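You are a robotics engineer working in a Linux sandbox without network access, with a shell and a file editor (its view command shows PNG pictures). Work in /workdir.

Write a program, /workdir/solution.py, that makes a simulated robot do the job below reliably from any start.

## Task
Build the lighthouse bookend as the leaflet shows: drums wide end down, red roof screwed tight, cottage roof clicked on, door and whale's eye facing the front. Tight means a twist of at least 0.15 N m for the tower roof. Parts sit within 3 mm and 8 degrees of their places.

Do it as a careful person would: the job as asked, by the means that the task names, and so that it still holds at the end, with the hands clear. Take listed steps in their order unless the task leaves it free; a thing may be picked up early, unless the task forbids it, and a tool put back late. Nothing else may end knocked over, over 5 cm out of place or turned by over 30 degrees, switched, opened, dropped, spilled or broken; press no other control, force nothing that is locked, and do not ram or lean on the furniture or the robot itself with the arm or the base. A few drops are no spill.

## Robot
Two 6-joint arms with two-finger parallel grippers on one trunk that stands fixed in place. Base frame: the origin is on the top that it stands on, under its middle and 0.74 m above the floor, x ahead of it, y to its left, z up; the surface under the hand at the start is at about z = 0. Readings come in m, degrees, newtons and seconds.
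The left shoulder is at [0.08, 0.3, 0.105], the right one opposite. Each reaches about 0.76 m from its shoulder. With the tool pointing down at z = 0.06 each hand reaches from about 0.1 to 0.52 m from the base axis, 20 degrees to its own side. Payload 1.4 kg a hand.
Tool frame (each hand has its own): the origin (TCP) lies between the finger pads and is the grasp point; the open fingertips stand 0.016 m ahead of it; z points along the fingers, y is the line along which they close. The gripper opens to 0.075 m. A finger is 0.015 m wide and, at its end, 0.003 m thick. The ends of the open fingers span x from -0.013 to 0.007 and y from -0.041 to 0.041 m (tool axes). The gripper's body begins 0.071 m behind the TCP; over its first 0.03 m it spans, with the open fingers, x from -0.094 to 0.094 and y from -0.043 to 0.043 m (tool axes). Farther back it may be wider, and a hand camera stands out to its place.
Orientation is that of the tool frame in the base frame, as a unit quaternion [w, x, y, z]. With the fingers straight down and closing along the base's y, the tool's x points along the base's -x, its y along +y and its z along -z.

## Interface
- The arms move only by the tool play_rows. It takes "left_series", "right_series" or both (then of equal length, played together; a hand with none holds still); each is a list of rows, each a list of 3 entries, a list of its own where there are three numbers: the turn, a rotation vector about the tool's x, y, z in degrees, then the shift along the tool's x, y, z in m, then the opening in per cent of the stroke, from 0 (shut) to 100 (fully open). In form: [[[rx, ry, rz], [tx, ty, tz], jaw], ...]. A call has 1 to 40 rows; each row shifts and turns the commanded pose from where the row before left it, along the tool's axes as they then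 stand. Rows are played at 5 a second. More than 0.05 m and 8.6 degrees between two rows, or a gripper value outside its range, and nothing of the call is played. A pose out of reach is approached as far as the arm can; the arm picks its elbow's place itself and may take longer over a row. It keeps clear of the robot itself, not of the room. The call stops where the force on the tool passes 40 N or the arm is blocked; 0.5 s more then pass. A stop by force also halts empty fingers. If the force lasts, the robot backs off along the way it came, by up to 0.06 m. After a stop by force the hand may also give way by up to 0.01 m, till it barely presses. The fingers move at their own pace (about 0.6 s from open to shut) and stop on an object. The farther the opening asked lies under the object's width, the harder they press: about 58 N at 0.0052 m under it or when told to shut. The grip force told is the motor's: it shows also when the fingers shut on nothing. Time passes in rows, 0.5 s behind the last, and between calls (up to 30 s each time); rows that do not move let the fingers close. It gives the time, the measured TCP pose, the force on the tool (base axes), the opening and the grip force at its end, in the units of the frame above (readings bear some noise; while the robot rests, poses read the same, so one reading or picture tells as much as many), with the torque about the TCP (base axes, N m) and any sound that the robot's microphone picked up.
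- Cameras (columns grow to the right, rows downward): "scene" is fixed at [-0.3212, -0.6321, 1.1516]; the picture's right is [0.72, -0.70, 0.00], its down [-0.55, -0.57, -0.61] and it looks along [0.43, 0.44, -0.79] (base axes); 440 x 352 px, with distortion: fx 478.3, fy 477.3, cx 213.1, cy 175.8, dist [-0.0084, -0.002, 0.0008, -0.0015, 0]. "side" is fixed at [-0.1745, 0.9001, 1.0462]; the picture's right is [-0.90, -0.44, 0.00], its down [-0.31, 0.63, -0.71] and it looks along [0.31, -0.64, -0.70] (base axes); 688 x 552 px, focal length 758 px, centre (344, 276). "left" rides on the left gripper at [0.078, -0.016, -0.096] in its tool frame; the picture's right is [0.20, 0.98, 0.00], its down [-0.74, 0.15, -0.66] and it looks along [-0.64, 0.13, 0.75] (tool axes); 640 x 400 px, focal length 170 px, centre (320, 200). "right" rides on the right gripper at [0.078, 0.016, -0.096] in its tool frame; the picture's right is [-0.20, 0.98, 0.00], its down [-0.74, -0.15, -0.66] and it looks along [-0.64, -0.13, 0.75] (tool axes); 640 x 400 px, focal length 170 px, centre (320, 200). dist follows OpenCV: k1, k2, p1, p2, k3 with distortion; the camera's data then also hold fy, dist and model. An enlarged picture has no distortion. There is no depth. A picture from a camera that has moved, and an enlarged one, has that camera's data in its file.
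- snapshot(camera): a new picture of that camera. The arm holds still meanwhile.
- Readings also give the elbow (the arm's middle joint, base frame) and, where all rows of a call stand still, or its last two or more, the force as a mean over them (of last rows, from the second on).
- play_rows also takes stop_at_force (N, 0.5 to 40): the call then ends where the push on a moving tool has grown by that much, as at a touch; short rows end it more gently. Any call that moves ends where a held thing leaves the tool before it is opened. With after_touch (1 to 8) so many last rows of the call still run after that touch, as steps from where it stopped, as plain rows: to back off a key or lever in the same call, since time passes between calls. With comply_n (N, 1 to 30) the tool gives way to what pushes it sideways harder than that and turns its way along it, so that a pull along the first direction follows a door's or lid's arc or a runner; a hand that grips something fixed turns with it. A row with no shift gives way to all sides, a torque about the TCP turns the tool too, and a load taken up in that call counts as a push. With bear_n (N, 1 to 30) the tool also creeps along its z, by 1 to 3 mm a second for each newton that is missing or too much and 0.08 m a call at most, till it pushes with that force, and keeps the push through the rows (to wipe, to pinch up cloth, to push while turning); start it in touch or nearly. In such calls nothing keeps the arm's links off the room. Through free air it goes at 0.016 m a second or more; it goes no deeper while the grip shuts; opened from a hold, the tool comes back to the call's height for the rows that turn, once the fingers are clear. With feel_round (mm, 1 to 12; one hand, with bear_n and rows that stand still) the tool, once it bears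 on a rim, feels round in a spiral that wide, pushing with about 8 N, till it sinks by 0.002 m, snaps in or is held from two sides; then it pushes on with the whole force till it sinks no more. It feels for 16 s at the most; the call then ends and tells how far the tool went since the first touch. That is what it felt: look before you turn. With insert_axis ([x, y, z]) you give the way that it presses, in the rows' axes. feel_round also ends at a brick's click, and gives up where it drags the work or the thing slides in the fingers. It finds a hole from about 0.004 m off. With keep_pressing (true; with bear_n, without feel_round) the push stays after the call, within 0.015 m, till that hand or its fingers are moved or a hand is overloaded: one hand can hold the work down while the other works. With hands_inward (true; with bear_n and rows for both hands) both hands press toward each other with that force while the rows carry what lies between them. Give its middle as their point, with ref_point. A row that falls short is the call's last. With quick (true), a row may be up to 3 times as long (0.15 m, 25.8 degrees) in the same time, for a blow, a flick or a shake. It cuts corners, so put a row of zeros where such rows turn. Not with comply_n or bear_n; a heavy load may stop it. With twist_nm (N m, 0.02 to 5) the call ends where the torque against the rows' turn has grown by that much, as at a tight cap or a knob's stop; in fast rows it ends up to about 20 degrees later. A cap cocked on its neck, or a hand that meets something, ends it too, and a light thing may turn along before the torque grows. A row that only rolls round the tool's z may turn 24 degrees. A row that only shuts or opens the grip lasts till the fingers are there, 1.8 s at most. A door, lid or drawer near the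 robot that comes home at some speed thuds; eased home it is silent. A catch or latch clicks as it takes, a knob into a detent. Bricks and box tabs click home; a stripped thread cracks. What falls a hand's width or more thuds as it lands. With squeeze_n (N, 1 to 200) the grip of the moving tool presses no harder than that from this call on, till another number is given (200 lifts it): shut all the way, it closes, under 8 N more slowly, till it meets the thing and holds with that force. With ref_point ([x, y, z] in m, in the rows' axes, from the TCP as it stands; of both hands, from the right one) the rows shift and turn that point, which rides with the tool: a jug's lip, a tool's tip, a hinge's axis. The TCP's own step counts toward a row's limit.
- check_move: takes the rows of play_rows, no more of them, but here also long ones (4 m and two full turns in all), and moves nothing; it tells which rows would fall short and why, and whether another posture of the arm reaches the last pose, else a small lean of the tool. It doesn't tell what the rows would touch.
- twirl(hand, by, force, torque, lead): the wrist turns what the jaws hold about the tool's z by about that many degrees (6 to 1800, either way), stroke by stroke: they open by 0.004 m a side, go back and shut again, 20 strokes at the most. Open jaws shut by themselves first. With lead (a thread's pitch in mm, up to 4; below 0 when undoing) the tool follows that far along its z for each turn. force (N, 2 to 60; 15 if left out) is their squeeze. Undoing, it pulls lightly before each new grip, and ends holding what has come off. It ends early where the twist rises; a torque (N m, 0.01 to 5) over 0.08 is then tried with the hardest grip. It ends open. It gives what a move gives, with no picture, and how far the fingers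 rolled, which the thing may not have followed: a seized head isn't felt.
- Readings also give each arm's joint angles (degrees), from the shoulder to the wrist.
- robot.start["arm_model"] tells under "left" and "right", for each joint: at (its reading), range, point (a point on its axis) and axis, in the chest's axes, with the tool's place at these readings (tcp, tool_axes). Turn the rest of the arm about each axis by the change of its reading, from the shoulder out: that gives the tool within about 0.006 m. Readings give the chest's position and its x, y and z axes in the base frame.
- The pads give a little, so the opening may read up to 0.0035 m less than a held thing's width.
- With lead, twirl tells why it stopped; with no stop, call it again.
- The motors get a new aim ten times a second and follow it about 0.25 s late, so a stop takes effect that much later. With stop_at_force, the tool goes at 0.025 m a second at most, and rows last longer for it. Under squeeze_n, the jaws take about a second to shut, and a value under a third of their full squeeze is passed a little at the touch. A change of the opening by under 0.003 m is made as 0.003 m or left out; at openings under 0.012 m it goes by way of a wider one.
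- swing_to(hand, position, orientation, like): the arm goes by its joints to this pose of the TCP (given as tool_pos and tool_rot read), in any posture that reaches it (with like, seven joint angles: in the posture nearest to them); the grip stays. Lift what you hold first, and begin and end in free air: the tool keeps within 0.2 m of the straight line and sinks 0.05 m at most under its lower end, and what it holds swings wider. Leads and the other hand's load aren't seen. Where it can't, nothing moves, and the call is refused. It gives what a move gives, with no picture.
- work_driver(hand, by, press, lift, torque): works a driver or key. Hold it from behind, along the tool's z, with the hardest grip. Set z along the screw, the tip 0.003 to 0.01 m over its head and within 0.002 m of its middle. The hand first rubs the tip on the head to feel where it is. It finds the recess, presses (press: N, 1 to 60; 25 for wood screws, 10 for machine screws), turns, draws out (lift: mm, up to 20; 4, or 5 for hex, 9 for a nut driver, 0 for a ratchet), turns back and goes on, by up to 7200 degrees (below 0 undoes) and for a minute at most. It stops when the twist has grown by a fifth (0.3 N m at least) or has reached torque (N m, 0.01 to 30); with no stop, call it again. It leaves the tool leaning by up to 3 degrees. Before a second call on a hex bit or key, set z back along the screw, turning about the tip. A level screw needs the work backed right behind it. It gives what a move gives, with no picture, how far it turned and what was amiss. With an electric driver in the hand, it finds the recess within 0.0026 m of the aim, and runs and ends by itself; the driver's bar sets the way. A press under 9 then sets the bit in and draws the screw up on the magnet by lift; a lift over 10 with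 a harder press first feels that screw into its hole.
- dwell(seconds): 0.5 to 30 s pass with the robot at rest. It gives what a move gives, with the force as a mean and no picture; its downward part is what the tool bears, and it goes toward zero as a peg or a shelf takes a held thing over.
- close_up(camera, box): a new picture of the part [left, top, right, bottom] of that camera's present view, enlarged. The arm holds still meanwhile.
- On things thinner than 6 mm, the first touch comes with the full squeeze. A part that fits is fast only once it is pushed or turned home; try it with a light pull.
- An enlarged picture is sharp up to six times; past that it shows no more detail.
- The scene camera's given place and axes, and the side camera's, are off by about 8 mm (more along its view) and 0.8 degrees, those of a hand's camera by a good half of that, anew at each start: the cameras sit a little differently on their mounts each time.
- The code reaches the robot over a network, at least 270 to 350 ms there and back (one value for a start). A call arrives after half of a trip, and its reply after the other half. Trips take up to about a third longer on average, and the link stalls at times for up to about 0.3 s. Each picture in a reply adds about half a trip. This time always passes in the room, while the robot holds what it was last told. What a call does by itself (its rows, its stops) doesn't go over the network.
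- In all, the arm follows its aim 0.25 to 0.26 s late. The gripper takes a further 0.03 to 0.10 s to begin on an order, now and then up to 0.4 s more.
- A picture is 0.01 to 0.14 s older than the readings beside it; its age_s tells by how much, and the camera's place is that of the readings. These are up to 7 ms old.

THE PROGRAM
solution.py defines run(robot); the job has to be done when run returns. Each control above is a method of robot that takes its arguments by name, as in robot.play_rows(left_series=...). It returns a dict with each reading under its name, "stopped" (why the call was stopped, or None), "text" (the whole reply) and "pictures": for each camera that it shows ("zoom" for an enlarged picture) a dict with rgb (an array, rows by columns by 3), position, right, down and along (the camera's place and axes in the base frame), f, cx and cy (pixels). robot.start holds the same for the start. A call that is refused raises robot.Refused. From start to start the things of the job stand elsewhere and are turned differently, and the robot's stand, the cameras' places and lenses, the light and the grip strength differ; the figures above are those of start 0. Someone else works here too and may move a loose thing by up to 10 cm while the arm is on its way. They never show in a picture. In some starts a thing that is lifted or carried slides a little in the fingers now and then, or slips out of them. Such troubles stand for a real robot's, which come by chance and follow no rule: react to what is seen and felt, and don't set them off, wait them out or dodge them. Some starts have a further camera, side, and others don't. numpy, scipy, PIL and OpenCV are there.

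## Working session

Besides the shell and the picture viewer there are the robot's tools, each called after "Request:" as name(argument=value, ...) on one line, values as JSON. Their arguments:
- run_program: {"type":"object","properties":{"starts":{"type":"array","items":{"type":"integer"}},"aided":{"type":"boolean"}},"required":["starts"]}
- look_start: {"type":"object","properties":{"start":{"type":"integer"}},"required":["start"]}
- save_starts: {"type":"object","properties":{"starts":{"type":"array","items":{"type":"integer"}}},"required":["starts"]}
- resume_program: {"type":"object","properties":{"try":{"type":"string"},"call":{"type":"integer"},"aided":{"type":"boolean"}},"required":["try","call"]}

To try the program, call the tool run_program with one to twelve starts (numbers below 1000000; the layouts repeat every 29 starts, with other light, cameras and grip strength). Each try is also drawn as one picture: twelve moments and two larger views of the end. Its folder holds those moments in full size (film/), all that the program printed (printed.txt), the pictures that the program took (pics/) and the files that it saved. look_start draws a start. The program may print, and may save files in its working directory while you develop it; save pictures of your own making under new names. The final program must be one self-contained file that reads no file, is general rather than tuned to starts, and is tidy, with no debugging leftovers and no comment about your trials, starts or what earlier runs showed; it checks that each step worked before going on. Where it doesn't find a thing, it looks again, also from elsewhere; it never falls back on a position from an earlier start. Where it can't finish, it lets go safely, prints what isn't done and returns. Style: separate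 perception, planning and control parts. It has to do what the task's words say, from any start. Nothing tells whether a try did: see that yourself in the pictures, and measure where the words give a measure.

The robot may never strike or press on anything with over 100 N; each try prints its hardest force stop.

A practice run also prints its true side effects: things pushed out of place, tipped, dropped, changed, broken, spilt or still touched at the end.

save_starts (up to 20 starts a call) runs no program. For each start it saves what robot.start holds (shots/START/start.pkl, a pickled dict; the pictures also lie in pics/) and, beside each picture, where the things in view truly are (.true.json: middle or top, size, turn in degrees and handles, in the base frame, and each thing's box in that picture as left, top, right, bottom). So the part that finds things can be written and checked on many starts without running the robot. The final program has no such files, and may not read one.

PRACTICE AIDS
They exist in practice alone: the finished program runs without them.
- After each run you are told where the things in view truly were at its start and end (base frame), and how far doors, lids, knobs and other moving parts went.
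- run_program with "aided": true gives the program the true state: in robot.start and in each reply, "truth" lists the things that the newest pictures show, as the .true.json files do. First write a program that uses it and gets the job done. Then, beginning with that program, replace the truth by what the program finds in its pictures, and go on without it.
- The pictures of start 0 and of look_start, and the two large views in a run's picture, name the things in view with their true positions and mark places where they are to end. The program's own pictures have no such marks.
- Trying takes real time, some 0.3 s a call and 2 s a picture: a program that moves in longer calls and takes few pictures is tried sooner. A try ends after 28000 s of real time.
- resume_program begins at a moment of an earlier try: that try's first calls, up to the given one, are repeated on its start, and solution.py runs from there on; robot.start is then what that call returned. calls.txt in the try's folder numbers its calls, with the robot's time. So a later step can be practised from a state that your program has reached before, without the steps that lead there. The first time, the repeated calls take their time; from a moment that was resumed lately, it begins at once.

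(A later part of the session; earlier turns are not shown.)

```bash
cd /workdir
W=135 ./lg 031_start18 | grep -vE "near|survey|at part" | sed -n 1,62p
```

```text
 9 15.9 base put anew False
 77 94.9 found [0.68 0.77 0.71 0.62 0.54 0.57 0.66 0.56 0.51 0.53 0.67] 0
 77 94.9 PICK whale right 0 12 2.67
 81 103.6 look whale 0.89 True [-0.0 -2.2 -0.1 deg | -13.2 -8.0 6.3 mm] true [0.176, -0.057, 0.027] -108.0
 85 106.8 look whale 0.97 True [-0.5 0.4 0.2 deg | 0.6 -1.7 1.0 mm] true [0.176, -0.057, 0.027] -108.0
 89 114.1 gripped 11.40 25.80 [0.3 0.0 -0.0 deg | 0.2 -0.3 1.4 mm]
 99 129.1 set down [-0.4 0.0 -0.4 deg | -1.2 -0.7 2.1 mm]
 103 133.1 look whale 0.91 True [-0.1 -0.3 0.2 deg | 1.1 0.1 0.2 mm] true [0.344, -0.082, 0.025] 165.0
 103 133.1 PICK whale left 20 12 1.25
 109 145.7 look whale 0.82 True [1.0 -0.2 -0.0 deg | -1.1 4.4 6.0 mm] true [0.344, -0.082, 0.025] 165.0
 113 149.2 look whale 0.86 True [0.9 0.0 -0.1 deg | -0.0 1.1 0.0 mm] true [0.344, -0.082, 0.025] 165.0
 117 156.5 gripped 11.40 26.10 [0.2 -0.1 -0.0 deg | 0.9 0.6 2.5 mm]
 120 158.8 PUT inf
 127 170.6 set down [-0.1 0.6 0.3 deg | -0.6 -2.3 10.9 mm]
 131 174.2 look whale 0.88 True [1.0 0.6 -0.2 deg | -3.4 0.1 -2.3 mm] true [0.275, -0.061, 0.025] 121.0
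 131 174.2 PICK whale left 20 12 1.23
 135 177.8 look whale 0.88 True [0.6 0.6 -0.1 deg | 0.7 0.2 0.3 mm] true [0.275, -0.061, 0.025] 121.0
 139 181.0 look whale 0.90 True [1.0 0.6 0.1 deg | -1.0 0.2 -0.8 mm] true [0.275, -0.061, 0.025] 121.0
 144 189.8 gripped 11.40 25.80 [0.1 -0.5 0.1 deg | 0.8 -0.3 0.7 mm]
 147 192.1 PUT 2.31
 155 201.9 aim 0.93 [0.6 0.4 -0.1 deg | -0.6 0.1 36.2 mm] entry 12 T [0.311, 0.305, 0.066] -169.0
 158 205.4 aim 0.90 [0.0 0.2 0.0 deg | -2.5 -1.2 20.6 mm] entry 12 T [0.313, 0.307, 0.051] -169.0
 161 212.7 aim 0.92 [0.1 0.8 0.1 deg | -3.4 -0.5 12.8 mm] entry 12 T [0.314, 0.306, 0.043] -169.0
 164 219.5 aim 0.91 [0.5 1.0 0.0 deg | -4.2 -0.6 12.8 mm] entry 12 T [0.314, 0.306, 0.043] -169.0
 167 226.3 aim 0.94 [0.1 1.5 0.2 deg | -4.9 -0.5 12.8 mm] entry 12 T [0.315, 0.306, 0.043] -169.0
 172 232.2 aim 0.92 [-0.3 0.0 -0.2 deg | -2.0 -1.1 15.7 mm] entry 12 T [0.312, 0.306, 0.046] -169.0
 175 239.4 aim 0.92 [-0.1 0.7 0.1 deg | -3.2 -1.1 12.6 mm] entry 12 T [0.313, 0.307, 0.043] -169.0
 178 246.3 aim 0.93 [0.3 0.9 -0.0 deg | -4.0 -1.0 12.7 mm] entry 12 T [0.314, 0.307, 0.043] -169.0
 181 253.2 aim 0.93 [0.4 1.4 -0.0 deg | -4.8 -0.9 12.6 mm] entry 12 T [0.315, 0.307, 0.043] -169.0
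 186 258.7 aim 0.92 [0.2 0.2 -0.1 deg | -0.8 -1.6 17.2 mm] entry 12 T [0.311, 0.307, 0.047] -169.0
 189 265.9 aim 0.92 [-0.1 0.4 0.4 deg | -1.7 -2.7 12.9 mm] entry 12 T [0.312, 0.308, 0.043] -168.0
 192 272.8 aim 0.93 [-0.5 0.6 0.3 deg | -2.4 -2.5 12.8 mm] entry 12 T [0.312, 0.308, 0.043] -169.0
 195 279.7 aim 0.91 [-0.4 0.6 0.3 deg | -3.0 -2.3 13.0 mm] entry 12 T [0.313, 0.308, 0.043] -169.0
 197 283.8 SETBACK the whale does not go onto its seat
 198 285.6 PUT inf
 205 297.6 set down [0.1 0.6 0.3 deg | -0.2 1.3 9.6 mm]
 209 301.2 look whale 0.89 True [1.0 0.8 0.0 deg | -3.0 -1.5 -2.2 mm] true [0.277, -0.067, 0.025] 121.0
 209 301.2 PICK whale left 35 12 3.14
 213 307.3 look whale 0.86 True [1.1 0.3 0.1 deg | -1.1 0.0 -0.0 mm] true [0.277, -0.067, 0.025] 121.0
 218 310.5 look whale 0.61 True [1.3 0.8 0.1 deg | -0.7 -0.5 -0.0 mm] true [0.277, -0.067, 0.025] 121.0
 223 320.7 gripped 11.40 25.60 [0.2 -0.0 0.1 deg | 2.1 -0.1 1.0 mm]
 226 323.0 PUT 3.91
 234 332.8 aim 0.96 [0.3 -0.2 0.1 deg | 0.2 -2.6 35.2 mm] entry 12 T [0.311, 0.308, 0.065] -169.0
 237 336.3 aim 0.93 [-0.1 0.2 0.0 deg | -2.4 -2.0 19.8 mm] entry 12 T [0.313, 0.307, 0.05] -169.0
 240 343.5 aim 0.95 [0.2 1.4 -0.1 deg | -6.9 0.2 12.7 mm] entry 12 T [0.317, 0.306, 0.043] -169.0
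 243 350.4 aim 0.92 [0.7 2.3 0.0 deg | -9.8 0.0 12.8 mm] entry 12 T [0.32, 0.307, 0.043] -169.0
 246 357.3 aim 0.93 [0.1 2.4 0.1 deg | -10.0 -0.1 12.7 mm] entry 12 T [0.32, 0.307, 0.043] -169.0
 251 363.2 aim 0.93 [-0.5 -0.2 0.0 deg | -0.9 -2.1 15.7 mm] entry 12 T [0.311, 0.307, 0.046] -169.0
 254 370.4 aim 0.93 [0.3 1.5 0.1 deg | -5.7 -0.8 12.6 mm] entry 12 T [0.316, 0.307, 0.043] -169.0
 257 377.3 aim 0.93 [0.6 1.9 0.3 deg | -7.9 -0.5 12.7 mm] entry 12 T [0.318, 0.307, 0.043] -169.0
 260 384.2 aim 0.95 [0.5 2.3 0.2 deg | -8.9 -0.6 12.6 mm] entry 12 T [0.319, 0.307, 0.043] -169.0
 265 389.6 aim 0.93 [0.1 0.0 0.2 deg | -1.2 -2.1 16.7 mm] entry 12 T [0.311, 0.307, 0.047] -169.0
 268 396.8 aim 0.94 [0.5 1.1 0.5 deg | -3.5 -2.3 13.1 mm] entry 12 T [0.314, 0.308, 0.043] -169.0
 271 403.7 aim 0.93 [-0.0 1.3 0.7 deg | -7.3 -1.8 13.0 mm] entry 12 T [0.317, 0.308, 0.043] -168.0
 274 410.7 aim 0.93 [0.3 2.0 0.7 deg | -8.7 -1.7 13.2 mm] entry 12 T [0.318, 0.308, 0.043] -168.0
 276 414.9 SETBACK the whale does not go onto its seat
 277 416.8 PUT 6.92
 285 423.9 aim 0.96 [0.4 -0.3 -0.1 deg | -1.1 -0.7 38.3 mm] entry 12 T [0.312, 0.306, 0.069] -169.0
 288 427.4 aim 0.93 [0.1 0.2 0.1 deg | -4.1 -1.8 21.0 mm] entry 12 T [0.314, 0.308, 0.051] -169.0
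 291 434.7 aim 0.94 [0.1 1.2 0.3 deg | -6.7 -1.9 13.0 mm] entry 12 T [0.317, 0.308, 0.043] -169.0
 294 441.7 aim 0.92 [-0.1 2.1 0.3 deg | -8.2 -1.7 13.1 mm] entry 12 T [0.318, 0.308, 0.043] -169.0
 297 448.6 aim 0.93 [0.3 2.3 0.3 deg | -9.3 -0.7 12.6 mm] entry 12 T [0.319, 0.307, 0.043] -169.0
```

```bash
cd /workdir && wc -l src/*.py
```

```text
   189 src/arm.py
    35 src/arm0.py
    78 src/calib.py
    86 src/dev.py
   479 src/job.py
   141 src/kin.py
    30 src/log.py
   332 src/plan.py
    12 src/resume.py
   378 src/scene.py
   128 src/shapes.py
   105 src/solid.py
   299 src/vis.py
  2292 total
```

```bash
cd /workdir && cat src/job.py
```

```text
from arm import *
from collections import Counter
from itertools import islice

SURVEY = [(-50, 0), (-35, -90), (0, 0), (35, 90), (55, 0)]
SQUEEZE, FULL_SQUEEZE = 30, 200
TWIST = 0.28
MOST_GOES = 10


class Job:
    """Takes the steps of the leaflet one by one, and checks each."""

    def __init__(self, robot):
        self.robot = robot
        self.scene = Scene()
        self.planner = Planner(self.scene)
        self.arms = {hand: Arm(robot, hand, self.scene) for hand in HANDS}
        self.mounted = set()
        self.lost_at = {}
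        self.attempt = None
        self.goes_in_hand = 0
        self.base_missed = False
        self.tight = False

    # Getting about

    def move(self, arm, goal):
        for route in islice(self.planner.routes(arm.hand, arm.joints, goal, arm.gap), 8):
            if arm.can_travel(route):
                return arm.travel(route)
        raise Setback('the arm finds no way')

    def park(self, arm):
        if np.abs(arm.joints - PARKED[arm.hand]).max() > 0.2:
            self.move(arm, PARKED[arm.hand])

    def go(self, arm, goal):
        """Takes the hand to a posture by a clear route; the other arm makes room first."""
        for other in self.arms.values():
            if other is not arm:
                self.park(other)
        self.move(arm, goal)

    def approach(self, arm, T):
        """Goes to a pose. Near the base it first looks from above whether the base is still where it was."""
        goal, before = ik(arm.hand, T), self.scene.poses[BASE]
        if margin(goal) < 0:
            raise Setback('a pose is out of reach')
        if np.linalg.norm(T[:2, 3] - before[:2, 3]) < 0.3 and T[2, 3] < ROD_TOP:
            self.go(arm, self.planner.overlook(arm.hand, goal))
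            view = arm.view()
            if view.shows(inv(view.camera) @ before, DECK * UP):
                self.scene.find_base(view)
            if pose_gap(before, self.scene.poses[BASE]) > 0.015:
                return False
        self.go(arm, goal)
        return True

    # Looking

    def look_round(self, arm):
        """Looks for the base and all loose parts from where the hand is. Gives the view."""
        scene, view = self.scene, arm.view()
        if arm.hand not in self.mounted and scene.calibrate_fingers(view):
            self.mounted.add(arm.hand)
        fit = scene.find_base(view)
        log('survey', arm.hand, arm.hand in self.mounted, fit and fit.quality, np.degrees(scene.calibration.errors(arm.hand)[0]), scene.calibration.errors(arm.hand)[1] * 1e3)  # DEV
        if arm.hand in scene.calibrated:
            held = [part for part, _ in scene.held.values()]
            scene.find_parts(view, [part for part in PARTS if part not in scene.seated + held])
            scene.ground.see(view)
        return view

    def survey(self):
        """Raises both hands and looks all over the table with each."""
        for arm in self.arms.values():
            heading = arm.joints[0]
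            arm.line(pose(tool_rot(heading, 0.5), arm.tool[:3, 3] + rot_z(heading) @ [-0.03, 0, 0.12]), 0.02)
            arm.travel([PARKED[arm.hand]])
        for arm in self.arms.values():
            postures = survey_postures(arm.hand, SURVEY)
            spare = survey_postures(arm.hand, [(-75, 45), (-75, -45), (-25, 45), (-25, -45), (15, -45)])
            while postures:
                arm.travel([postures[0]])
                self.look_round(arm)
                if arm.hand in self.scene.calibrated:
                    postures.pop(0)
                elif spare:
                    postures = postures[1:2] + [spare.pop(0)] + postures[2:] + postures[:1]
                else:
                    break
            arm.travel([PARKED[arm.hand]])
        log('found', np.array([self.scene.merit.get(p, 0) for p in PARTS]), len(self.scene.unsure))  # DEV
        if BASE not in self.scene.poses:
            raise Setback('the base is nowhere to be seen')

    def tour(self, postures):
        """Takes the empty hands to these postures in turn, and gives each arm as it has got there."""
        for hand, q in postures:
            arm = self.arms[hand]
            if hand not in self.scene.held:
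                arm.jaw = 100.0
            try:
                self.go(arm, q)
            except Setback:
                continue
            yield arm

    def hunt(self, part, place=None):
        """Looks for a part or the base from more and more places, until it is found."""
        scene = self.scene
        log('HUNT', part.name, place)  # DEV
        near = [] if place is None else self.planner.vantages(place)[:4]
        for arm in self.tour(near * (part is not BASE) + [(hand, q) for hand in HANDS for q in survey_postures(hand, SURVEY)]):
            view = self.look_round(arm)
            if view.base is not None if part is BASE else part in scene.poses and part not in scene.unsure:
                return
            if part is not BASE and part not in scene.poses and view.base is not None and self.sits(part, view):
                return scene.set_seated(part)
        raise Setback(f'the {part.name} is nowhere to be seen')

    def measure(self, arm, part, turn):
        """Looks at the held part and the base in one picture. Gives the tool's pose that seats it, and how far off it is."""
        scene, view = self.scene, arm.view()
        picture = scene.see_held(view)
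        if picture is None:
            raise Setback(f'the {part.name} is not seen in the fingers')
        fit = scene.find_base(view, [picture])
        keep('base', view.last, [(built_shape(tuple(scene.seated)), view.basefit.T)], view.own())  # DEV
        if fit is None:
            log('  no base', view.basefit.quality)  # DEV
            self.base_missed = True
            raise Setback('the base is not in sight')
        seat, grasp = view.camera @ fit.T @ part.seat, scene.held[arm.hand][1]
        miss = inv(seat) @ view.camera @ view.tool @ grasp
        turn = pose(rot_z(turn if part.turns else yaw_of(miss)))
        log('  aim', fit.quality, mm(miss @ inv(turn)), 'entry %.0f' % (threading_height(part) * 1e3), tru('base'), tru(part.name))  # DEV
        return seat @ turn @ inv(grasp), miss @ inv(turn)

    # Taking and setting down

    def hold_on(self, arm, part):
        if arm.gap < 0.6 * min(width for width in part.widths if width):
            raise Setback(f'the {part.name} has slipped from the fingers')

    def come_over(self, part):
        """Brings a hand over the part and has a close look; plans anew where the part is not as it was.

        Gives the leg to go, or None where the part turns out to be on its seat."""
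        scene = self.scene
        for _ in range(6):
            if part not in scene.poses or part in scene.unsure:
                self.hunt(part, scene.poses[part][:3, 3] if part in scene.poses else self.lost_at.get(part))
            if part in scene.seated:
                return None
            before, leg = scene.poses[part], self.planner.next_leg(part)
            if leg is None:
                self.lost_at[part] = before[:3, 3]
                scene.forget(part)
                raise Setback(f'the {part.name} cannot be reached')
            arm, grip = self.arms[leg.grasp.hand], grip_pose(part, *leg.grasp[1:])
            log('PICK', part.name, leg.grasp.hand, round(np.degrees(leg.grasp.lean)), leg.grasp.step, leg.cost)  # DEV
            self.attempt = (arm.hand, before @ grip)
            arm.jaw = 100 * opening(part, leg.grasp.step) / OPEN
            if not self.approach(arm, raised(before @ grip, LIFT)):
                continue
            view = arm.view()
            if not scene.find_again(part, view, 0.035):
                self.lost_at[part] = before[:3, 3]
                scene.forget(part)
                scene.find_parts(view, [part])
                continue
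            scene.ground.see(view)
            T, gap = scene.poses[part] @ grip, opening(part, leg.grasp.step)
            cost = self.planner.cost(self.planner.space_at(part, scene.poses[part], False), arm.hand, part, T, gap, False)
            if part not in scene.unsure and pose_gap(before, scene.poses[part]) < 0.04 and cost < leg.cost + 0.7:
                if arm.can_travel([ik(arm.hand, raised(T, height)) for height in (LIFT, LIFT / 2, 0.0)]):
                    return leg
                self.planner.failed.append((arm.hand, T))
        raise Setback(f'no hand gets over the {part.name}')

    def take(self, part, grasp):
        """Grips the part under the hand and lifts it."""
        scene, arm, grip = self.scene, self.arms[grasp.hand], grip_pose(part, *grasp[1:])
        clear = part.height - part.tips + 0.006
        for _ in range(3):
            before = scene.poses[part]
            arm.line(raised(before @ grip, clear), rest=1)
            if not scene.find_again(part, arm.view(), 0.008):
                raise Setback(f'the {part.name} is no longer under the hand')
            if pose_gap(raised(scene.poses[part] @ grip, clear), arm.tool) < 0.006:
                break
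        goal = scene.poses[part] @ grip
        arm.line(raised(goal, clear - 0.002))
        short = arm.settle(goal, 0.0013)
        log('  at part', short * 1e3, mm(inv(goal) @ arm.tool), np.array(arm.read('ft_force')))  # DEV
        if short > 0.006:
            raise Setback(f'the fingers do not get down beside the {part.name}')
        arm.grip(0, squeeze_n=SQUEEZE)
        log('  gripped', arm.gap * 1e3, arm.read('gripper_force'), mm(inv(goal) @ arm.tool))  # DEV
        if abs(arm.gap + 0.001 - part.width(grasp.step * STEP)) > 0.004:
            raise Setback(f'the fingers did not close on the {part.name} as they should')
        scene.held[arm.hand] = (part, inv(arm.tool) @ scene.poses[part])
        scene.forget(part)
        arm.line(raised(goal, LIFT), 0.008)
        self.hold_on(arm, part)
        if scene.see_held(arm.view()) is None:
            raise Setback(f'the {part.name} is not seen in the fingers')

    def let_go(self, arm, rise):
        """Opens the fingers a little and draws the hand straight up."""
        arm.grip(arm.gap + 0.011)
        self.scene.held.pop(arm.hand, None)
        arm.rise(rise)

    def set_down(self, arm, part, goal):
        """Stands the held part on the table."""
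        scene = self.scene
        self.attempt = (arm.hand, goal @ inv(scene.held[arm.hand][1]))
        if not self.approach(arm, raised(self.attempt[1], LIFT)):
            raise Setback('the base does not stay in its place')
        self.hold_on(arm, part)
        scene.see_held(arm.view())
        T = goal @ inv(scene.held[arm.hand][1])
        arm.line(raised(T, 0.015), 0.008)
        arm.line(raised(T, -0.004), 0.003, rest=1)
        arm.line(arm.tool)
        self.hold_on(arm, part)
        place = arm.tool @ scene.held[arm.hand][1]
        log('  set down', mm(inv(goal) @ place))  # DEV
        self.let_go(arm, LIFT)
        scene.poses[part] = upright(*place[:3, 3], yaw_of(place) if part.turns else 0.0)
        scene.find_again(part, arm.view(), 0.015)

    # Building

    def come_to_seat(self, arm, part):
        """Brings the held part over its seat. Gives how it is turned there and the aim, or None where this grip won't do."""
        scene, entry = self.scene, threading_height(part)
        for _ in range(4):
            before, seat = scene.poses[BASE], self.planner.seat(part)
            cost, goal = self.planner.best_turn(arm.hand, seat, arm.gap + 0.019, True)
            log('PUT', cost)  # DEV
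            if cost == np.inf:
                return None
            self.attempt = (arm.hand, goal @ inv(scene.held[arm.hand][1]))
            if self.approach(arm, raised(self.attempt[1], entry + HOVER)):
                self.hold_on(arm, part)
                turn = yaw_of(inv(seat) @ goal)
                aim, _ = self.measure(arm, part, turn)
                if pose_gap(before, scene.poses[BASE]) < 0.02 and pose_gap(aim, self.attempt[1]) < 0.03:
                    return turn, aim
        raise Setback('the base does not stay in its place')

    def insert(self, arm, part, turn, aim):
        """Lowers the held part onto its seat. Where it bears on a rim, rubs it in, or else lifts it and mends the aim."""
        entry, drift, arm.clicks = threading_height(part), np.zeros(3), 0
        for _ in range(3):
            arm.line(raised(aim, entry + 0.008), 0.005, rest=1)
            aim, _ = self.measure(arm, part, turn)
            arm.sink(moved(aim, entry * UP - drift))
            for rubs in range(3):
                self.hold_on(arm, part)
                aim, miss = self.measure(arm, part, turn)
                if miss[2, 3] < entry - 0.003 or miss[2, 3] > entry + 0.004 or rubs == 2:
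                    break
                drift[:2] = np.clip(drift[:2] + 0.25 * (arm.tool - aim)[:2, 3], -0.0015, 0.0015)
                arm.rub(aim)
            if (self.push_home if part.turns else self.slide_down)(arm, part, turn, aim, miss):
                return
            arm.line(raised(arm.aim, aim[2, 3] + entry + 0.008 - arm.aim[2, 3]), 0.006)
            if miss[2, 3] > entry + 0.004:
                break
        raise Setback(f'the {part.name} does not go onto its seat')

    def push_home(self, arm, part, turn, aim, miss):
        """Presses the whale, the cottage or its roof home, harder each time. Tells whether it went."""
        arm.grip(0, squeeze_n=FULL_SQUEEZE)
        for force in (6, 22, 28, 30) if part is COTTAGE_ROOF else (8, 16, 24):
            entered = miss[2, 3] < threading_height(part) - 0.002
            if not entered and (force > 10 or np.linalg.norm(miss[:2, 3]) > 0.0012):
                break
            if force > 10 or miss[2, 3] > 0.002:
                arm.press(force)
                aim, miss = self.measure(arm, part, turn)
            if miss[2, 3] < 0.0012 + 0.001 * bool(arm.clicks) and (arm.clicks or part is not COTTAGE_ROOF):
                return True
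        return False

    def slide_down(self, arm, part, turn, aim, miss):
        """Takes a part of the tower down the rod as far as the hand can follow. Tells whether it is on the rod."""
        sunk = threading_height(part) - miss[2, 3]
        if part is TOWER_ROOF:
            return sunk > 0.003 and np.linalg.norm(miss[:2, 3]) < 0.002
        if sunk < 0.0045:
            return False
        start = arm.tool[2, 3]
        arm.line(raised(aim, release_height(part, aim)), 0.005, rest=1)
        return start - arm.tool[2, 3] > min(0.008, start - arm.aim[2, 3] - 0.004)

    def sits(self, part, view):
        """Tells whether this view shows the part on its seat, the right way round."""
        off = self.scene.off_seat(part, view)
        if off is None:
            return False
        slack = 0.006 if part is TOWER_ROOF and not self.tight else 0.0022
        turned = part.turns and abs(yaw_of(off)) > 0.12
        return bool(np.linalg.norm(off[:2, 3]) < 0.0027 and -0.0025 < off[2, 3] < slack and off[2, 2] > 0.99 and not turned)

    def confirm(self, arm, part):
        """Checks, from several sides if need be, that a part that was let go sits on its seat."""
        sits = self.sits(part, arm.view())
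        if part in RINGS:
            arm.rise(ROD_TOP + 0.025 - arm.aim[2, 3])
        place = self.planner.seat(part)[:3, 3]
        if not (sits or any(self.sits(part, other.view()) for other in self.tour(self.planner.vantages(place)[:4]))):
            self.lost_at[part] = place
            raise Setback(f'the {part.name} is not on its seat')
        self.scene.set_seated(part)

    def build_in(self, part):
        """One go at getting a part onto its seat, or onto a spot from which that can be done."""
        if not self.scene.held:
            leg, self.goes_in_hand = self.come_over(part), 0
            if leg is None:
                return
            self.take(part, leg.grasp)
            if np.linalg.norm(leg.goal[:3, 3] - self.planner.seat(part)[:3, 3]) > 0.03:
                return self.set_down(self.arms[leg.grasp.hand], part, leg.goal)
        arm = self.arms[next(iter(self.scene.held))]
        self.goes_in_hand += 1
        plan = self.come_to_seat(arm, part) if self.goes_in_hand <= 2 else None
        if plan is None:
            return self.put_by(arm)
        self.insert(arm, part, *plan)
        self.let_go(arm, 0.03)
        self.confirm(arm, part)

    def put_by(self, arm):
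        """Sets down what the hand holds on a free spot."""
        part, _ = self.scene.held[arm.hand]
        goal = self.planner.resting_place(arm.hand, arm.gap + 0.011)
        if goal is None:
            raise Setback(f'there is no place to set the {part.name} down')
        self.set_down(arm, part, goal)

    def tighten(self):
        """Screws the roof down stroke by stroke, till it sits on the lantern and takes the twist twice running."""
        scene, part = self.scene, TOWER_ROOF
        cost, grasp, sweep = self.planner.stroke(self.planner.seat(part))
        log('SCREW', cost, grasp, np.degrees(sweep))  # DEV
        if cost == np.inf:
            raise Setback('no hand can turn the tower roof')
        arm, grip, before = self.arms[grasp.hand], grip_pose(part, *grasp[1:]), scene.poses[BASE]
        self.attempt = (arm.hand, self.planner.seat(part) @ grip)
        arm.jaw = 100 * opening(part, 0) / OPEN
        self.go(arm, ik(arm.hand, raised(self.attempt[1], HOVER + 0.01)))
        stops = 0
        for stroke in range(int(5 * 2 * np.pi / sweep) + 4):
            view = arm.view()
            off = scene.off_seat(part, view)
            if off is None or pose_gap(before, scene.poses[BASE]) > 0.02:
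                self.base_missed = view.base is None
                raise Setback('the tower roof is not where it was')
            if stops >= 2:
                break
            axis = (view.camera @ view.base @ part.seat @ off)[:3, 3]
            goal = upright(*axis, yaw_of(self.planner.seat(part))) @ grip
            if stroke == 0:
                arm.line(raised(goal, 0.03))
            arm.settle(goal, 0.0012)
            arm.grip(0, squeeze_n=FULL_SQUEEZE)
            if abs(arm.gap + 0.001 - part.width(0)) > 0.004:
                raise Setback('the fingers did not close on the tower roof as they should')
            start = arm.aim
            arm.line(raised(start, -0.002))
            free = arm.swivel(axis, -sweep, 0.09, twist_nm=TWIST)
            stops = stops + 1 if not free and 'torque' in str(arm.reply['stopped']) else 0
            turned = (yaw_of(start @ inv(arm.aim)) + 1) % (2 * np.pi) - 1
            log('  stroke', free, np.degrees(turned), np.array(arm.read('torque')), extra(arm.reply))  # DEV
            arm.grip(0.046)
            arm.swivel(axis, turned, 0.13)
        arm.rise(0.04)
        self.tight = stops >= 2 and off[2, 3] < 0.001
        if not self.tight:
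            raise Setback('the tower roof is not tight')

    def review(self):
        """Looks over the island once more; a part that is no longer on its seat has to be put on again."""
        doubtful = [WHALE, COTTAGE_ROOF]
        for arm in self.tour(self.planner.vantages(self.planner.seat(COTTAGE_ROOF)[:3, 3])[:6]):
            view = arm.view()
            doubtful = [part for part in doubtful if not self.sits(part, view)]
            if not doubtful:
                return
        for part in doubtful:
            self.lost_at[part] = self.planner.seat(part)[:3, 3]
            self.scene.seated.remove(part)
            self.scene.forget(part)
        raise Setback(f'the {doubtful[0].name} is no longer on its seat')

    # Setbacks and the whole

    def withdraw(self):
        """Takes the hands out of the work, and finds out what they still hold."""
        scene = self.scene
        if self.attempt:
            self.planner.failed.append(self.attempt)
        self.attempt = None
        for arm in self.arms.values():
            part, _ = scene.held.get(arm.hand, (None, None))
            if part is None and arm.jaw == 0:
                arm.grip(arm.gap + 0.011)
            by_rod = np.linalg.norm(arm.tool[:2, 3] - self.planner.seat(TOWER_ROOF)[:2, 3]) < 0.05
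            arm.rise((ROD_TOP + 0.035 if by_rod else 0.1) - arm.tool[2, 3])
            if part and arm.gap < 0.004:
                log('LOST', part.name, arm.gap, tru(part.name))  # DEV
                self.lost_at[part] = at_height(arm.tool[:2, 3], 0.0)
                del scene.held[arm.hand]
                arm.grip(OPEN)

    def recover(self):
        """After a setback: withdraws, and looks for the base if it was missed."""
        self.withdraw()
        if self.base_missed:
            self.hunt(BASE)
        self.base_missed = False

    def remaining(self):
        return [part for part in PARTS if part not in self.scene.seated]

    def work(self):
        """Does the next open step again and again, till all is done or one step has taken too many goes."""
        goes, set_back = Counter(), False
        while True:
            step = (self.remaining() + ['tighten'] * (not self.tight) + ['review'])[0]
            goes[step] += 1
            if goes[step] > MOST_GOES:
                raise Setback('a step has failed too often')
            try:
                if set_back:
                    self.recover()
                set_back = False
                if step == 'review':
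                    return self.review()
                self.tighten() if step == 'tighten' else self.build_in(step)
            except (Setback, self.robot.Refused) as why:
                log('SETBACK', why)  # DEV
                print('Setback:', why)
                set_back = True

    def finish(self):
        """Sets down what is still held and takes the hands clear."""
        for arm in self.arms.values():
            for _ in range(3 * (BASE in self.scene.poses)):
                try:
                    if self.attempt:
                        self.withdraw()
                    if arm.hand in self.scene.held:
                        self.put_by(arm)
                    self.park(arm)
                    break
                except (Setback, self.robot.Refused) as why:
                    print('Setback:', why)


def run(robot):
    robot = Spy(robot)  # DEV
    job = Job(robot)
    try:
        job.survey()
        job.work()
        job.attempt = None
    except (Setback, robot.Refused) as why:
        print('Stopped:', why)
    job.finish()
    undone = [f'the {part.name} is not in place' for part in job.remaining()] + ['the tower roof is not tight'] * (not job.tight)
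    print('Not done: ' + '; '.join(undone) if undone else 'The bookend is built.')
```

```bash
cd /workdir && cat src/arm.py
```

```text
from plan import *
from log import *  # DEV


def between(A, B, share):
    return pose(A[:3, :3] @ rot(share * rotvec(A[:3, :3].T @ B[:3, :3])), A[:3, 3] + share * (B[:3, 3] - A[:3, 3]))


class Setback(Exception):
    """A step did not work out and has to be planned anew."""


class Arm:
    """One arm. Its methods take true poses and joint angles; the calibration turns them into the robot's readings."""

    def __init__(self, robot, hand, scene):
        self.robot, self.hand, self.scene = robot, hand, scene
        self.reply = robot.start
        self.command = self.reading
        self.trust = 8
        self.jaw = 100.0
        self.clicks = 0

    def read(self, name):
        return self.reply[f'{self.hand}_{name}']

    @property
    def reading(self):
        return pose(Rotation.from_quat(np.roll(self.read('tool_rot'), -1)).as_matrix(), self.read('tool_pos'))

    @property
    def gap(self):
        return self.read('gripper_width')

    def joints_at(self, reading):
        return self.scene.calibration.posture(self.hand, reading)

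    @property
    def joints(self):
        return self.joints_at(self.reading)

    @property
    def tool(self):
        return fk(self.hand, self.joints)

    @property
    def aim(self):
        """The true pose that the arm is told to hold."""
        return fk(self.hand, self.joints_at(self.command))

    def view(self):
        return View(self.robot, self.hand, self.gap, self.scene)

    def rows(self, path):
        poses = [self.command] + self.scene.calibration.readings(self.hand, path)
        steps = [twist(inv(A) @ B) for A, B in zip(poses, poses[1:])]
        return [[np.degrees(step[:3]).tolist(), step[3:].tolist(), self.jaw] for step in steps], poses[-1]

    def send(self, rows, **options):
        self.reply = self.robot.play_rows(**{f'{self.hand}_series': rows}, **options)
        self.clicks += any(sound in str(self.reply.get('heard')) for sound in ('snap', 'click'))

    def play(self, path, **options):
        """Plays one row for each posture of the path. Tells whether all were played."""
        for first in range(0, len(path), 40):
            rows, self.command = self.rows(path[first:first + 40])
            self.send(rows, **options)
            cut = self.reply['stopped'] or any('out of reach' in key for key in self.reply)
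            if cut and 'stop_at_force' not in options: log('   stop', self.reply['stopped'], [(k, self.reply[k]) for k in self.reply if 'out of reach' in k])  # DEV
            if cut or 'bear_n' in options:
                self.command, self.trust = self.reading, 0
            if cut:
                return False
        return True

    def recall(self):
        """The robot's own aim is lost after a stop; in free air the readings tell where it lies."""
        self.trust = min(self.trust + 1, 8)
        self.command = between(self.command, self.reading, 1 / self.trust)

    def paced(self, route):
        """One posture for each row on the way through these postures, starting and ending gently."""
        route = np.array([self.joints_at(self.command), *route])
        fine = np.vstack([np.linspace(a, b, 30, endpoint=False) for a, b in zip(route, route[1:])] + [route[-1]])
        poses = [fk(self.hand, q) for q in fine]
        steps = np.array([twist(inv(A) @ B) for A, B in zip(poses, poses[1:])]).reshape(-1, 2, 3)
        run = np.append(0, np.cumsum((np.linalg.norm(steps, axis=2) / [0.13, 0.04]).max(1) + 1e-9))
        pace = np.concatenate([[0.3, 0.65], np.ones(int(max(run[-1] - 1.2, 0))), [0.65, 0.35, 0.15, 0.05]])
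        at = np.cumsum(pace) / pace.sum() * run[-1]
        return list(np.array([np.interp(at, run, joint) for joint in fine.T]).T)

    def can_travel(self, route):
        """Asks the robot whether it would go through these postures."""
        path = self.paced(route)
        rows, _ = self.rows(path[::-(len(path) // 40 + 1)][::-1])
        try:
            text = self.robot.check_move(**{f'{self.hand}_series': rows})['text']
        except self.robot.Refused:
            return False
        if 'fall short' in text: log('   check', text[:150])  # DEV
        return 'fall short' not in text

    def travel(self, route):
        if not self.play(self.paced(route)):
            raise Setback('the arm did not get through')
        self.recall()

    def trace(self, poses, **options):
        path = [ik(self.hand, T) for T in poses]
        if any(margin(q) < -0.1 for q in path):
            raise Setback('a pose is out of reach')
        return self.play(path, **options)

    def line(self, goal, step=0.012, rest=0, **options):
        """Goes straight to a pose, by `step` metres a row, and stands still for `rest` rows."""
        start = self.aim
        change = twist(inv(start) @ goal)
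        count = int(max(np.linalg.norm(change[:3]) / min(0.12, 8 * step), np.linalg.norm(change[3:]) / step)) + 1
        return self.trace([between(start, goal, k / count) for k in range(1, count + 1)] + [goal] * rest, **options)

    def settle(self, goal, tolerance):
        """Goes to a pose nearby, and makes up for what the soft joints leave short. Gives what is still missing."""
        self.line(goal, 0.006, rest=1)
        for _ in range(3):
            short = goal[:3, 3] - self.tool[:3, 3]
            if not tolerance < np.linalg.norm(short) < 0.008:
                break
            self.line(pose(self.aim[:3, :3], self.aim[:3, 3] + 0.6 * short), rest=1)
        return float(np.linalg.norm(goal[:3, 3] - self.tool[:3, 3]))

    def circle(self, centre, shifts, radii):
        """Goes through these shifts from a pose in small circles, which keep the joints from sticking."""
        poses = [moved(centre, shift + radius * rot_z(0.4 * np.pi * k)[:, 0]) for k, (shift, radius) in enumerate(zip(shifts, radii))]
        if pose_gap(self.aim, poses[0]) > 0.008:
            self.line(poses[0], 0.005)
        self.trace(poses)

    def sink(self, touch):
        """Circles slowly down through the pose at which a part may touch."""
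        rows = np.arange(24)
        heights = np.interp(rows, [0, 7, 19, 22], [0.007, 0.002, -0.004, -0.007])
        self.circle(touch, np.outer(heights, UP), np.interp(rows, [0, 8, 18, 23], [0.003, 0.0014, 0.002, 0.0]))

    def rub(self, goal):
        """Rubs a part that bears on a rim towards its hole and a little past it; `goal` is the hand's pose over the hole."""
        way, rows = at_height((goal - self.tool)[:2, 3], 0.0), np.arange(22)
        way *= min(1 + 0.002 / (np.linalg.norm(way) + 0.0005), 0.007 / (np.linalg.norm(way) + 1e-9))
        self.circle(moved(self.aim, at_height((goal - self.aim)[:2, 3], 0.0)), np.outer(np.interp(rows, [0, 13, 20], [0, 1, 0]), way),
                    np.interp(rows, [0, 17, 21], [0.002, 0.002, 0.0]))

    def swivel(self, axis, angle, step, **options):
        """Turns the hand about the upright line through a point, by `step` radians a row."""
        start, count = self.aim, int(abs(angle) / step) + 1
        turns = [pose(None, axis) @ pose(rot_z(angle * k / count)) @ pose(None, -axis) for k in range(1, count + 1)]
        return self.trace([turn @ start for turn in turns], **options)

    def rise(self, height):
        """Goes straight up by this much, or as far as the arm reaches."""
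        while height > 0.005 and margin(ik(self.hand, raised(self.aim, height))) < 0.03:
            height -= 0.005
        if height > 0.005:
            self.line(raised(self.aim, height), 0.008)
            self.recall()

    def grip(self, gap, **options):
        self.jaw = float(np.clip(100 * gap / OPEN, 0, 100))
        self.send([[[0, 0, 0], [0, 0, 0], self.jaw]], **options)

    def press(self, force):
        """Bears straight down with this force, and then takes the push off."""
        down = (-self.tool[2, :3]).tolist()
        self.play([self.joints_at(self.command)] * int(4 + force / 3), bear_n=force, insert_axis=down)
        log('   pressed', force, np.array(self.read('ft_force')))  # DEV
        self.relax()

    def relax(self):
        """Takes the push off a hand that bears on something: a stop by force draws the arm's aim back to the hand."""
        for _ in range(3):
            if not self.line(raised(self.aim, -0.006), 0.001, stop_at_force=0.5):
                break
        self.command, self.trust = self.reading, 0
        for _ in range(12):
            if self.read('ft_force')[2] < 8 or self.reading[2, 3] > self.command[2, 3] + 0.002:
                break
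            held_at = self.command
            log('   still pushing', np.array(self.read('ft_force')))  # DEV
            self.line(raised(self.aim, 0.005), 0.003)
            self.command = held_at
        self.command = self.reading
```

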